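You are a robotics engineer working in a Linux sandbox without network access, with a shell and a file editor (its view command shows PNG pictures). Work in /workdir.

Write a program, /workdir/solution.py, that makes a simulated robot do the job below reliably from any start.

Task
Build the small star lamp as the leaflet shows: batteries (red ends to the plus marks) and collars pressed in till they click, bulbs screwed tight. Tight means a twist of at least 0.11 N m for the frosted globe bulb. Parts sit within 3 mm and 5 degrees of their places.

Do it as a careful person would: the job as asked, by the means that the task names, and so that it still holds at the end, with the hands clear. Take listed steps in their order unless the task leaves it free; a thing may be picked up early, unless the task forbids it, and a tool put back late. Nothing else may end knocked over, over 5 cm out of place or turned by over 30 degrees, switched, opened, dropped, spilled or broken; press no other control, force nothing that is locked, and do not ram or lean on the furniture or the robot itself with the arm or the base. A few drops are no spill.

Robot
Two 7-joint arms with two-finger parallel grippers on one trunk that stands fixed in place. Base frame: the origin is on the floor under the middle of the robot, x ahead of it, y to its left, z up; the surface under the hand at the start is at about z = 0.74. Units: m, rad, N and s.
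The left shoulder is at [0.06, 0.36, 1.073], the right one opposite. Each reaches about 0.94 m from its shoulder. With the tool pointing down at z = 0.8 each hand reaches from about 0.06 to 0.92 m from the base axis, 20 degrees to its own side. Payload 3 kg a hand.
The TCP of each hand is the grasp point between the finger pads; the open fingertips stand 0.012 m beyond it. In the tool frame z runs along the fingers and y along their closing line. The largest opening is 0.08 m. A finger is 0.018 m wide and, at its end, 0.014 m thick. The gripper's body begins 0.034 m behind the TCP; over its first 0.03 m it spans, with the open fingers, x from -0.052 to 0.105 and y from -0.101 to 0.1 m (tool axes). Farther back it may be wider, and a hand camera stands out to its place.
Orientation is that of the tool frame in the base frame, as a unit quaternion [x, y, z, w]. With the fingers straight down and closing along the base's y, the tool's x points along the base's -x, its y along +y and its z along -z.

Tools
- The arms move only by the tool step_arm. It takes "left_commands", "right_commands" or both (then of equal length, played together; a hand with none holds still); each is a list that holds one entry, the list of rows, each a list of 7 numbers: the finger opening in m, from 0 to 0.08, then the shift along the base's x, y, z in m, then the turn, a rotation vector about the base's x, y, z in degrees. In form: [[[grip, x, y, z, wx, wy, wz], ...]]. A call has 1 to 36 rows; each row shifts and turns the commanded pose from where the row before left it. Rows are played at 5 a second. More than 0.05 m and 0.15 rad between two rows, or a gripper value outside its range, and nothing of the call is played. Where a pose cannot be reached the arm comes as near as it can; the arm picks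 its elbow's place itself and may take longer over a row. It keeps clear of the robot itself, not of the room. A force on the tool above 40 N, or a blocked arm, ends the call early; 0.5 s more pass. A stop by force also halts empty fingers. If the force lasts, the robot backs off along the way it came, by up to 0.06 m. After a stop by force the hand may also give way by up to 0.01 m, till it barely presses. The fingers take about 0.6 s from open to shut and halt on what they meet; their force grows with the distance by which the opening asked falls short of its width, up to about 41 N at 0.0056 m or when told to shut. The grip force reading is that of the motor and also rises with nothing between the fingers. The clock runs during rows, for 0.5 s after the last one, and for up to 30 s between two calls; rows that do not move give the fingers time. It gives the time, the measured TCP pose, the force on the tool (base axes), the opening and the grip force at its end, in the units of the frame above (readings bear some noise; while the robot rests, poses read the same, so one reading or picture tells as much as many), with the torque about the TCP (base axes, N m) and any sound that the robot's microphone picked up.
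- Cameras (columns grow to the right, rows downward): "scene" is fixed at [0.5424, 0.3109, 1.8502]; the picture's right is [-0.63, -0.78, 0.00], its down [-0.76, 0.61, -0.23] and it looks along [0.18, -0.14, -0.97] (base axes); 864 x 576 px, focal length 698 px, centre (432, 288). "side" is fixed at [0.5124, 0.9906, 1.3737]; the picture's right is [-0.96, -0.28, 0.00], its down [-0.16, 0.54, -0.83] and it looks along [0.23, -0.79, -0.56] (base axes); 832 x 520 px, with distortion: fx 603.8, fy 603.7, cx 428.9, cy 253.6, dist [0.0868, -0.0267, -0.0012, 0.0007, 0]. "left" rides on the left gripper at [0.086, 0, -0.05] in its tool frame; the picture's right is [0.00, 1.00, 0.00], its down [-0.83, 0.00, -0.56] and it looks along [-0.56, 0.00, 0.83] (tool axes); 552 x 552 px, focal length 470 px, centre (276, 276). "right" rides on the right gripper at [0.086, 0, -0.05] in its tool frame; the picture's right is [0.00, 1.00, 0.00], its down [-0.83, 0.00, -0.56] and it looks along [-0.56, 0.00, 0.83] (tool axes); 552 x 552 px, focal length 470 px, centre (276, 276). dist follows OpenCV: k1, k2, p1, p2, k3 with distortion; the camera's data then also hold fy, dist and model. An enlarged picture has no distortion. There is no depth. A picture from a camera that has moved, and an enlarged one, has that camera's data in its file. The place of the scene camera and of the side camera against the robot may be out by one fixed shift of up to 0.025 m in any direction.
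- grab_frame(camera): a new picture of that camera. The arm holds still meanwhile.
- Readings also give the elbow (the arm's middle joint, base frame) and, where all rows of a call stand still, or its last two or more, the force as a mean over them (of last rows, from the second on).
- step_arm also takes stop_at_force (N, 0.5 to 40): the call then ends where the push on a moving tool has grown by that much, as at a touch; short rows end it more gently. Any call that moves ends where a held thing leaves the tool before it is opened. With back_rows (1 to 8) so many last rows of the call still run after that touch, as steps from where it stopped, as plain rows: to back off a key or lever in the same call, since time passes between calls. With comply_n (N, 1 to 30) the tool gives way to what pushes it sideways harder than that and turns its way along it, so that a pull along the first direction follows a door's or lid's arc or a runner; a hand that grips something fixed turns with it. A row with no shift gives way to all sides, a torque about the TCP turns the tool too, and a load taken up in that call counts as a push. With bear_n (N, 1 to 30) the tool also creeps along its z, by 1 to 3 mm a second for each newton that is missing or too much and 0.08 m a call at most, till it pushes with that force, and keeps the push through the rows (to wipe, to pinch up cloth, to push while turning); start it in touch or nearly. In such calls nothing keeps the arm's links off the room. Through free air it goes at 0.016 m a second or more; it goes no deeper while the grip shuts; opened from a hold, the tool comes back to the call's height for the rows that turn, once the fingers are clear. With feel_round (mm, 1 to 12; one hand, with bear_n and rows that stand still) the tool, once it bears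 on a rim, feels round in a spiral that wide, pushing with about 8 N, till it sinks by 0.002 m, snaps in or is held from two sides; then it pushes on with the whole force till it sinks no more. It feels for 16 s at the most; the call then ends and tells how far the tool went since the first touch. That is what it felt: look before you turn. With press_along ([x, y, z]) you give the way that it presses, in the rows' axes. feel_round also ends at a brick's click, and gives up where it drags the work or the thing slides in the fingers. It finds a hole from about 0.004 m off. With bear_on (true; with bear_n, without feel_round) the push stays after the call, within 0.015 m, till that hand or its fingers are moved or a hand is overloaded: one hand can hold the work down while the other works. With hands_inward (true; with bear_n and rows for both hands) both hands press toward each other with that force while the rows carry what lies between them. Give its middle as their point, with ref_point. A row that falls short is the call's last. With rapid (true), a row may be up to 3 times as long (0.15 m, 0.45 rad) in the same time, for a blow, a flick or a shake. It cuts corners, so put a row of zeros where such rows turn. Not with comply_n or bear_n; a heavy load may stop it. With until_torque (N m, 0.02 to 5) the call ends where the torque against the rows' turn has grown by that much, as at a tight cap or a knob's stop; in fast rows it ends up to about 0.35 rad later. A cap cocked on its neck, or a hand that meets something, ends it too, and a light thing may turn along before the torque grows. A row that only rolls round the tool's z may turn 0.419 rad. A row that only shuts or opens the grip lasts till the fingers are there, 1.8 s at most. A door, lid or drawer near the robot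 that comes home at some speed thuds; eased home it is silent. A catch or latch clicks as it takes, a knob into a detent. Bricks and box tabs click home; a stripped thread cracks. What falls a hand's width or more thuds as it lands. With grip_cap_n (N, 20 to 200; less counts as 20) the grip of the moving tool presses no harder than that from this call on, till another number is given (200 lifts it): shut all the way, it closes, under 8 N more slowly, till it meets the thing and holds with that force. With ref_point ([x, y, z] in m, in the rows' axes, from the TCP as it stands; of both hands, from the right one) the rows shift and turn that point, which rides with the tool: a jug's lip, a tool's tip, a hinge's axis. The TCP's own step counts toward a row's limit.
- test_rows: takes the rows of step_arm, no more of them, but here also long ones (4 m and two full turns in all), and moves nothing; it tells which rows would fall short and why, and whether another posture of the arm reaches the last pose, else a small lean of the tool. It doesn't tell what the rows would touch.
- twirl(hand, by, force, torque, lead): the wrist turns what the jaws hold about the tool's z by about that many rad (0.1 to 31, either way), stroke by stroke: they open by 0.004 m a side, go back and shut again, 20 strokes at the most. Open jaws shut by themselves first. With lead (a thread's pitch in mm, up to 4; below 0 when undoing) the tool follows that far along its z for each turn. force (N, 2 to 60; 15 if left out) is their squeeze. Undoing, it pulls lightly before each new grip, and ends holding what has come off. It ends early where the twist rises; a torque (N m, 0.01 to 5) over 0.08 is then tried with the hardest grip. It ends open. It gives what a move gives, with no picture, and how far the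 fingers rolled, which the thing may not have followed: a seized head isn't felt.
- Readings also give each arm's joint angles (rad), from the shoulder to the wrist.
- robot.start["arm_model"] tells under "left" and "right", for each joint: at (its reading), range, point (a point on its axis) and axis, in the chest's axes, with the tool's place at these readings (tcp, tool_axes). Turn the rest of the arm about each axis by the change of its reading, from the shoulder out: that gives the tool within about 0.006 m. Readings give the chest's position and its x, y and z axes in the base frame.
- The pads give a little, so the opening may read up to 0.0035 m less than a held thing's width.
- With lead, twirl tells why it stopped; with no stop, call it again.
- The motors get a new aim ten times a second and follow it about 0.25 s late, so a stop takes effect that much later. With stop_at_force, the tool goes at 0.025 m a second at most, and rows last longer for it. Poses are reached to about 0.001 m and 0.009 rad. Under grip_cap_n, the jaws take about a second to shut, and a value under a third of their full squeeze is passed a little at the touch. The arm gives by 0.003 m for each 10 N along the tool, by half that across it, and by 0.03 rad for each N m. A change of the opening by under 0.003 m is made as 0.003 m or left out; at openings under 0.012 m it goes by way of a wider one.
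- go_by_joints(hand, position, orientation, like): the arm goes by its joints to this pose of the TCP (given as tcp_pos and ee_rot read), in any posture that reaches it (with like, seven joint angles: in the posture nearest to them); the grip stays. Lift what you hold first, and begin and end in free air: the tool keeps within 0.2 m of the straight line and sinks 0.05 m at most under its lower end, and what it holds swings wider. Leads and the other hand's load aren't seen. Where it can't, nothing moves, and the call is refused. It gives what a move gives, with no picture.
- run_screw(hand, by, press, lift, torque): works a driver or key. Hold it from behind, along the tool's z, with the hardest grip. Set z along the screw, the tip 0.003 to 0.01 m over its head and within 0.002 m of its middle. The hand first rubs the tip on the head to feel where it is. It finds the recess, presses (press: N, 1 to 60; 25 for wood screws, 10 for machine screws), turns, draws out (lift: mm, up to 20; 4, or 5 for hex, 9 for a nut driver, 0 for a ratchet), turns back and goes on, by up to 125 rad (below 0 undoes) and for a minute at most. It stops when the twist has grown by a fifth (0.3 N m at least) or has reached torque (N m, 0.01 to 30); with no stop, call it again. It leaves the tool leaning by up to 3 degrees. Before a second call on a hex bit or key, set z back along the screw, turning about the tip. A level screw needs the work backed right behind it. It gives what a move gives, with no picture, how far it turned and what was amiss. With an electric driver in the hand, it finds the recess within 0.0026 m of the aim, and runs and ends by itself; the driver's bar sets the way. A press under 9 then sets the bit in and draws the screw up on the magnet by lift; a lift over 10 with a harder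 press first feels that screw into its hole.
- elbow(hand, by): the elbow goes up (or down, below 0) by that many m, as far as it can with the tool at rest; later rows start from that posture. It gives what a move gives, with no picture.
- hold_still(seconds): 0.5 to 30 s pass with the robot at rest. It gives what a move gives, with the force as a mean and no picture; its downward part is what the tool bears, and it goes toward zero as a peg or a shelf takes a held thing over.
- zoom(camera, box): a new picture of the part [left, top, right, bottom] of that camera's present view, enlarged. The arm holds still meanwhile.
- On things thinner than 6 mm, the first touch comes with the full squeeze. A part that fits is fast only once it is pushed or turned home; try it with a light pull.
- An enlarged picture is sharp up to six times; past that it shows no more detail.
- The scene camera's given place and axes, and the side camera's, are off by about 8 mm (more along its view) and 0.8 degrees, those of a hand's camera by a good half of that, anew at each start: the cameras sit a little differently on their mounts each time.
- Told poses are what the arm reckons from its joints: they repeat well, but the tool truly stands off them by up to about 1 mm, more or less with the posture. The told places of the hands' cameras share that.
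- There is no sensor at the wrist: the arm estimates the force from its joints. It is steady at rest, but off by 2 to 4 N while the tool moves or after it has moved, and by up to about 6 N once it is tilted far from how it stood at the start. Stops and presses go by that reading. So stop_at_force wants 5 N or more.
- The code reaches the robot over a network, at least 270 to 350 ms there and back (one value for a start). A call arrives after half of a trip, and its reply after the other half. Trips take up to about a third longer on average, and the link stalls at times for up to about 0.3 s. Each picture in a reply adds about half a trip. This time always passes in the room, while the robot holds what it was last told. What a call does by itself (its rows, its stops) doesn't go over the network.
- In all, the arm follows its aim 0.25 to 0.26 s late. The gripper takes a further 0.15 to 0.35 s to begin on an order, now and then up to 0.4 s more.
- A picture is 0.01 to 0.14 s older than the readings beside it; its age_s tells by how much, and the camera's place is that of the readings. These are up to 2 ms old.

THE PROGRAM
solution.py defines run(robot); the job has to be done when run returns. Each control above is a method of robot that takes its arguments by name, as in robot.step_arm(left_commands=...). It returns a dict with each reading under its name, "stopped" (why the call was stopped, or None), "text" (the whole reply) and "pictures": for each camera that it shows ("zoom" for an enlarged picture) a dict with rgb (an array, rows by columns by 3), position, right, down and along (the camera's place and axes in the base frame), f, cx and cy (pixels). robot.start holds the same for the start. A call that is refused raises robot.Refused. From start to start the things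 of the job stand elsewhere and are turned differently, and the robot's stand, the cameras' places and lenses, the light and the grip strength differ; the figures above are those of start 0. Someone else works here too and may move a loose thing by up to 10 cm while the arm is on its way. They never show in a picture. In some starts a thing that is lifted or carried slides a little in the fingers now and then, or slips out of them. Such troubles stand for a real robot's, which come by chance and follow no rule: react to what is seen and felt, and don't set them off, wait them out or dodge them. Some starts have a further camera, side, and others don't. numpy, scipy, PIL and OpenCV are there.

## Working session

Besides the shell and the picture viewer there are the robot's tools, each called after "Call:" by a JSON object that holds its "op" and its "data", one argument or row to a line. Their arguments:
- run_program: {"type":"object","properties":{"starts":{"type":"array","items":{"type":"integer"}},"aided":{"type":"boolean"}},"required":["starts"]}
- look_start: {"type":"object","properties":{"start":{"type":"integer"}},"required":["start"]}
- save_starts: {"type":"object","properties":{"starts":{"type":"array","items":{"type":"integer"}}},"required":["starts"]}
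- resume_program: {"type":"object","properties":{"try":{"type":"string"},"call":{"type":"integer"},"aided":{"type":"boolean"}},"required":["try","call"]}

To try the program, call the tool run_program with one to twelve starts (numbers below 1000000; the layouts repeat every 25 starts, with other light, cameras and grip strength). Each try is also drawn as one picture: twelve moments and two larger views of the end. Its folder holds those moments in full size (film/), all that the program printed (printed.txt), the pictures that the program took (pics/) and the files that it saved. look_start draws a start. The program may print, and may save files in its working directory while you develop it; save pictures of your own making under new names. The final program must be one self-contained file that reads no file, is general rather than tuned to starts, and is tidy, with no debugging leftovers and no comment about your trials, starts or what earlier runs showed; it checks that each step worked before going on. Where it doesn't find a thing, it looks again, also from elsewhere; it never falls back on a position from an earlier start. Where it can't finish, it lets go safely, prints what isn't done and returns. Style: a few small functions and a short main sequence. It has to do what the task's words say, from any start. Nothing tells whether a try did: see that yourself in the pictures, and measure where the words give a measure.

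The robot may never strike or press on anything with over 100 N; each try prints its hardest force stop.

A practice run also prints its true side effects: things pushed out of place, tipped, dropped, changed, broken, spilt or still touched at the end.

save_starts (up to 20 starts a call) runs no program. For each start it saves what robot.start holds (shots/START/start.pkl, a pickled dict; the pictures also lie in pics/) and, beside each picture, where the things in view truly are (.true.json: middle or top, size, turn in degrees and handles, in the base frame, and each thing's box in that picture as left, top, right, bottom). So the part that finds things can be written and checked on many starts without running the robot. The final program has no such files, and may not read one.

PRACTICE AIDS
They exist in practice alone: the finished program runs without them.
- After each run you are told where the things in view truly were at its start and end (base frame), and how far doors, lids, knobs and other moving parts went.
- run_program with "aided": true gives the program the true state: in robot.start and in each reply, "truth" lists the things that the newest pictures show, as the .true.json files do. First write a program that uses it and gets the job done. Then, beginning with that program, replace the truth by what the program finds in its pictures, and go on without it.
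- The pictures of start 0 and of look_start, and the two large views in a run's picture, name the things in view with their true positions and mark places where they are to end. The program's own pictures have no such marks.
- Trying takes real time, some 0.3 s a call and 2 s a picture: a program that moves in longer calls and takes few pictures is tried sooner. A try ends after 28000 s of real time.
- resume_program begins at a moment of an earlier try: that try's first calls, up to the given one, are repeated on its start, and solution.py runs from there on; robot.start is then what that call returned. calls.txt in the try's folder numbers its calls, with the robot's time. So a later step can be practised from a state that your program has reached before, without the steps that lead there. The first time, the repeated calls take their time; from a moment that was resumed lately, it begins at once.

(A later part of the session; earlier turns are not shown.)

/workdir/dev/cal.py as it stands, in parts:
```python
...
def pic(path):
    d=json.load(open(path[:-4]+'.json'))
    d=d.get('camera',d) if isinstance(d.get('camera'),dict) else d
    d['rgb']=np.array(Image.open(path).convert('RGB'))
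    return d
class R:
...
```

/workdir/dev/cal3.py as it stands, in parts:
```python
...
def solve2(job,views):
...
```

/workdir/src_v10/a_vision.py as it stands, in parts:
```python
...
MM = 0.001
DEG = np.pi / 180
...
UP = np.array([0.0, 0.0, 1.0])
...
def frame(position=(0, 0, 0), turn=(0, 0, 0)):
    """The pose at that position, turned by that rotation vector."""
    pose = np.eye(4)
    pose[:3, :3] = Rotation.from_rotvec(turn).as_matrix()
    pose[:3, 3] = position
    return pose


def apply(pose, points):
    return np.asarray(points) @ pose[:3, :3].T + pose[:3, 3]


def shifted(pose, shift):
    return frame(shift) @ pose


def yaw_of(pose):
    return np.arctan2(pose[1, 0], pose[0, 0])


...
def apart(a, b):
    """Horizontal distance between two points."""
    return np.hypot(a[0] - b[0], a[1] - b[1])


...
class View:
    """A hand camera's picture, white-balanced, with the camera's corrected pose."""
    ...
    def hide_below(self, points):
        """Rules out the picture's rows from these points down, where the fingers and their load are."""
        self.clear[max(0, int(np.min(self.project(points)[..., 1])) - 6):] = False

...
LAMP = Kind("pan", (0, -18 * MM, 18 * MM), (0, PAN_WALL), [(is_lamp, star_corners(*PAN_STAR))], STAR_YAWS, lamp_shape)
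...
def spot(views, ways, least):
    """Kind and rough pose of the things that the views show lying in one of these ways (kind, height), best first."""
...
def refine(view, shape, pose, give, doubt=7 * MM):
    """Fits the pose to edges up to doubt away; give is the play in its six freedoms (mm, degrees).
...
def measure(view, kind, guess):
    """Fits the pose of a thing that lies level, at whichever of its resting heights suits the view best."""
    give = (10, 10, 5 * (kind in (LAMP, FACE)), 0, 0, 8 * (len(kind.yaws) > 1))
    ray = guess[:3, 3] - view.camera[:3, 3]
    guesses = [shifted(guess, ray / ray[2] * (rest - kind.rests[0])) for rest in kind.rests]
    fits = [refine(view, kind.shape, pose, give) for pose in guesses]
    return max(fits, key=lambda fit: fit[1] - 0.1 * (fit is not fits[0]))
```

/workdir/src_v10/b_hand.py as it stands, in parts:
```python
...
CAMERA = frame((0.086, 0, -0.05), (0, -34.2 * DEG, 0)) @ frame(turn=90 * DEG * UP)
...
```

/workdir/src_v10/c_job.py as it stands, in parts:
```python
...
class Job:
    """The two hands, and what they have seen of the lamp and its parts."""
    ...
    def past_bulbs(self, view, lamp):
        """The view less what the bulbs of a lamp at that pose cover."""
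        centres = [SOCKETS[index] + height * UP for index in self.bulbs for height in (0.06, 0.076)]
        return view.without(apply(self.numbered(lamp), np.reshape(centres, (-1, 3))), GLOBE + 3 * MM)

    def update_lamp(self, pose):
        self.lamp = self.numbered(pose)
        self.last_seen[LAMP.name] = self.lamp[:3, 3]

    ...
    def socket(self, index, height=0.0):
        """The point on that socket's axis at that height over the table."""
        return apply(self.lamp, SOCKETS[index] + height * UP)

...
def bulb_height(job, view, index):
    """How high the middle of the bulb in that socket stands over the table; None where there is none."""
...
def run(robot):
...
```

View /workdir/runs/048_start645/film.png

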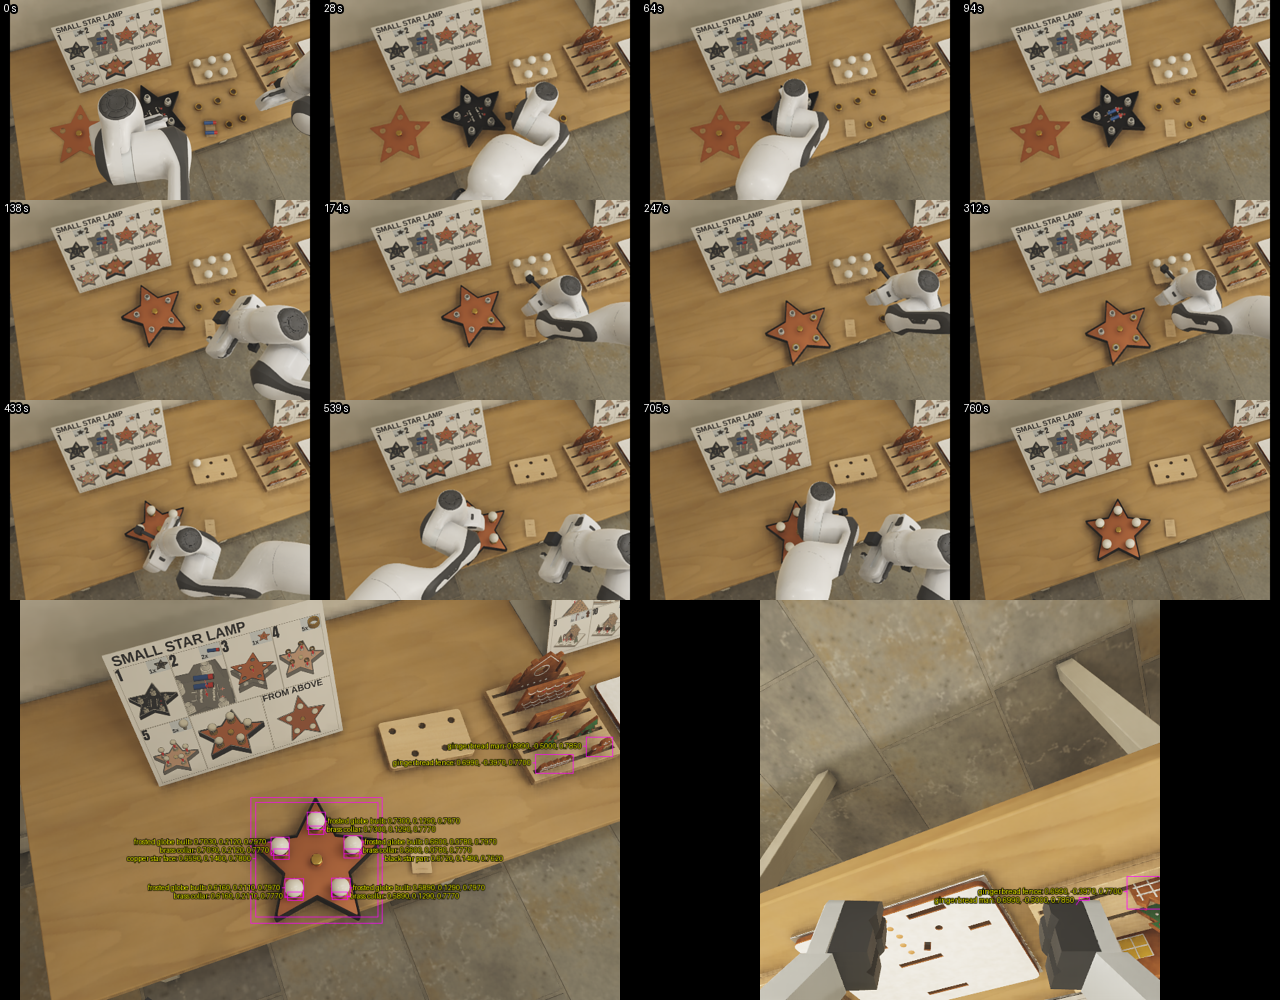

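```bash
cd /workdir; cat > dev/tight.py <<'P'
import sys, glob, os; sys.path.insert(0,'/workdir/dev')
from cal import *
from cal3 import solve2
from multiprocessing import Pool
def one(run):
    job=Job(R(run)); hand=job.left
    fs=sorted(glob.glob(f'{run}/pics/*_left.png'))
    mount=solve2(job,[View(pic(f),np.eye(4),hand.gains) for f in fs[1:4]])[2][0]
    job.bulbs={k:'turned' for k in range(5)}
    views=[View(pic(f),mount,hand.gains) for f in fs[-10:]]
    for v in views: v.hide_below(apply(v.told@np.linalg.inv(CAMERA),[0.011,0,0.014]))
    rs=sorted(glob.glob(f'{run}/pics/*_right.png')); n0=int(os.path.basename(fs[-10])[:3])
    before=[f for f in rs if int(os.path.basename(f)[:3])<n0][-1]
    job.lamp=None; job.bulbs={}
    v=View(pic(before),np.eye(4),job.right.gains)
    guess=spot([v],[(LAMP,0)],0.1)[0][1]; job.update_lamp(measure(v,LAMP,guess)[0])
    job.bulbs={k:'turned' for k in range(5)}
    yaws=[];ms=[];hs=[]
    for k,v in enumerate(views):
        best=None
        for d in (0,-3,-6,-9):
            for sx,sy in ((0,0),(8,0),(-8,0),(0,8),(0,-8)):
                g=shifted(job.lamp@frame(turn=d*DEG*UP),np.array([sx,sy,0])*MM)
                r=refine(job.past_bulbs(v,g),lamp_shape,g,(10,10,0.3,0,0,5),7*MM)
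                if best is None or r[1]>best[1]: best=r
                if best[1]>0.75: break
            if best[1]>0.75: break
        job.update_lamp(best[0]); yaws.append(yaw_of(job.lamp)/DEG); ms.append(best[1])
        if k%2:
            tcp=(v.told@np.linalg.inv(CAMERA))[:3,3]
            h=bulb_height(job,v,min(range(5),key=lambda i:apart(job.socket(i),tcp)))
            hs.append(np.nan if h is None else h/MM)
    y=np.array(yaws)
    return run[-3:],y[1::2]-y[::2],np.array(hs),min(ms)
if __name__=='__main__':
    cv2.setNumThreads(1); np.set_printoptions(precision=1)
    for r in Pool(2).imap(one,sorted(glob.glob('runs/047_start*')+glob.glob('runs/048_start*'))): print(r[0],'lamp turned',r[1],'bulb mm',r[2],'fit %.2f'%r[3])
P
OMP_NUM_THREADS=1 timeout 550 python3 dev/tight.py
```

```text
411 lamp turned [-6.5 -5.2 -5.4 -7.  -3.1] bulb mm [69.2 69.4 69.2 69.1 69.4] fit 0.77
523 lamp turned [-3.3  0.  -5.3 -2.2 -2.8] bulb mm [68.9 68.8 68.9 68.9 69.1] fit 0.86
524 lamp turned [-2.4 -1.9 -4.8 -1.7 -4.8] bulb mm [69.  69.2 69.3 69.1 69. ] fit 0.87
525 lamp turned [-6.1 -5.  -5.  -7.6 -6.1] bulb mm [69.6 69.4 69.7 69.5 69.7] fit 0.81
526 lamp turned [-4.9 -6.  -0.4 -8.2 -5.6] bulb mm [69.  69.2 69.3 69.1 69.3] fit 0.81
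527 lamp turned [-3.1 -5.8 -2.3 -1.  -4.9] bulb mm [69.7 69.8 69.6 69.7 70.2] fit 0.77
528 lamp turned [-3.3 -1.7 -5.2 -2.7 -0.5] bulb mm [69.2 69.5 69.4 69.4 69.4] fit 0.88
529 lamp turned [-4.5 -6.4 -4.8 -8.1 -5.6] bulb mm [69.5 69.3 69.2 69.4 69.4] fit 0.75
530 lamp turned [-0.7 -1.  -2.7 -1.7 -1.3] bulb mm [69.1 68.8 68.9 69.  69.3] fit 0.86
531 lamp turned [-0.6  0.3 -0.  -2.6  0. ] bulb mm [69.1 68.7 68.7 68.9 68.9] fit 0.88
532 lamp turned [-1.2 -0.8 -5.1 -1.3 -1. ] bulb mm [69.9 69.6 69.8 69.9 70. ] fit 0.90
533 lamp turned [-0.4 -1.7 -6.1 -7.5 -4.4] bulb mm [69.5 69.6 69.4 69.9 69.9] fit 0.88
634 lamp turned [-5.1 -6.3 -4.9 -2.5 -0.8] bulb mm [69.4 69.4 69.3 69.4 69.4] fit 0.76
635 lamp turned [-3.  -5.6 -6.3 -3.  -0.9] bulb mm [68.9 69.  69.  69.  69. ] fit 0.79
636 lamp turned [-4.3 -1.3 -4.4 -2.9 -1.6] bulb mm [68.8 68.6 68.9 69.1 68.9] fit 0.75
637 lamp turned [-0.1 -2.9  0.2 -2.1  0.2] bulb mm [69.  69.  69.2 68.7 68.9] fit 0.81
638 lamp turned [-2.7 -2.5 -5.  -2.2 -2.4] bulb mm [68.9 68.5 68.8 68.9 68.6] fit 0.86
639 lamp turned [-1.7 -0.3 -1.6 -7.5 -0.4] bulb mm [70.  69.8 70.1 70.1 70.1] fit 0.85
640 lamp turned [ 0.  -0.  -4.2 -3.  -0.3] bulb mm [68.9 68.7 68.6 68.6 68.6] fit 0.86
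641 lamp turned [-1.6 -0.7 -5.4 -1.9 -0.3] bulb mm [69.  68.9 68.9 69.1 68.8] fit 0.83
642 lamp turned [ 0.2 -2.5 -5.  -6.5 -2.3] bulb mm [68.7 68.9 69.1 69.1 69. ] fit 0.87
643 lamp turned [-0.1 -4.8 -5.2 -6.2 -0.2] bulb mm [69.1 69.  69.  69.2 69.4] fit 0.88
644 lamp turned [-1.7 -3.6 -1.2 -1.3 -2.9] bulb mm [69.3 69.1 69.5 69.4 69.5] fit 0.85
645 lamp turned [-5.6 -6.3 -5.1 -1.8 -5.7] bulb mm [69.2 69.  69.2 69.3 69.1] fit 0.81
```

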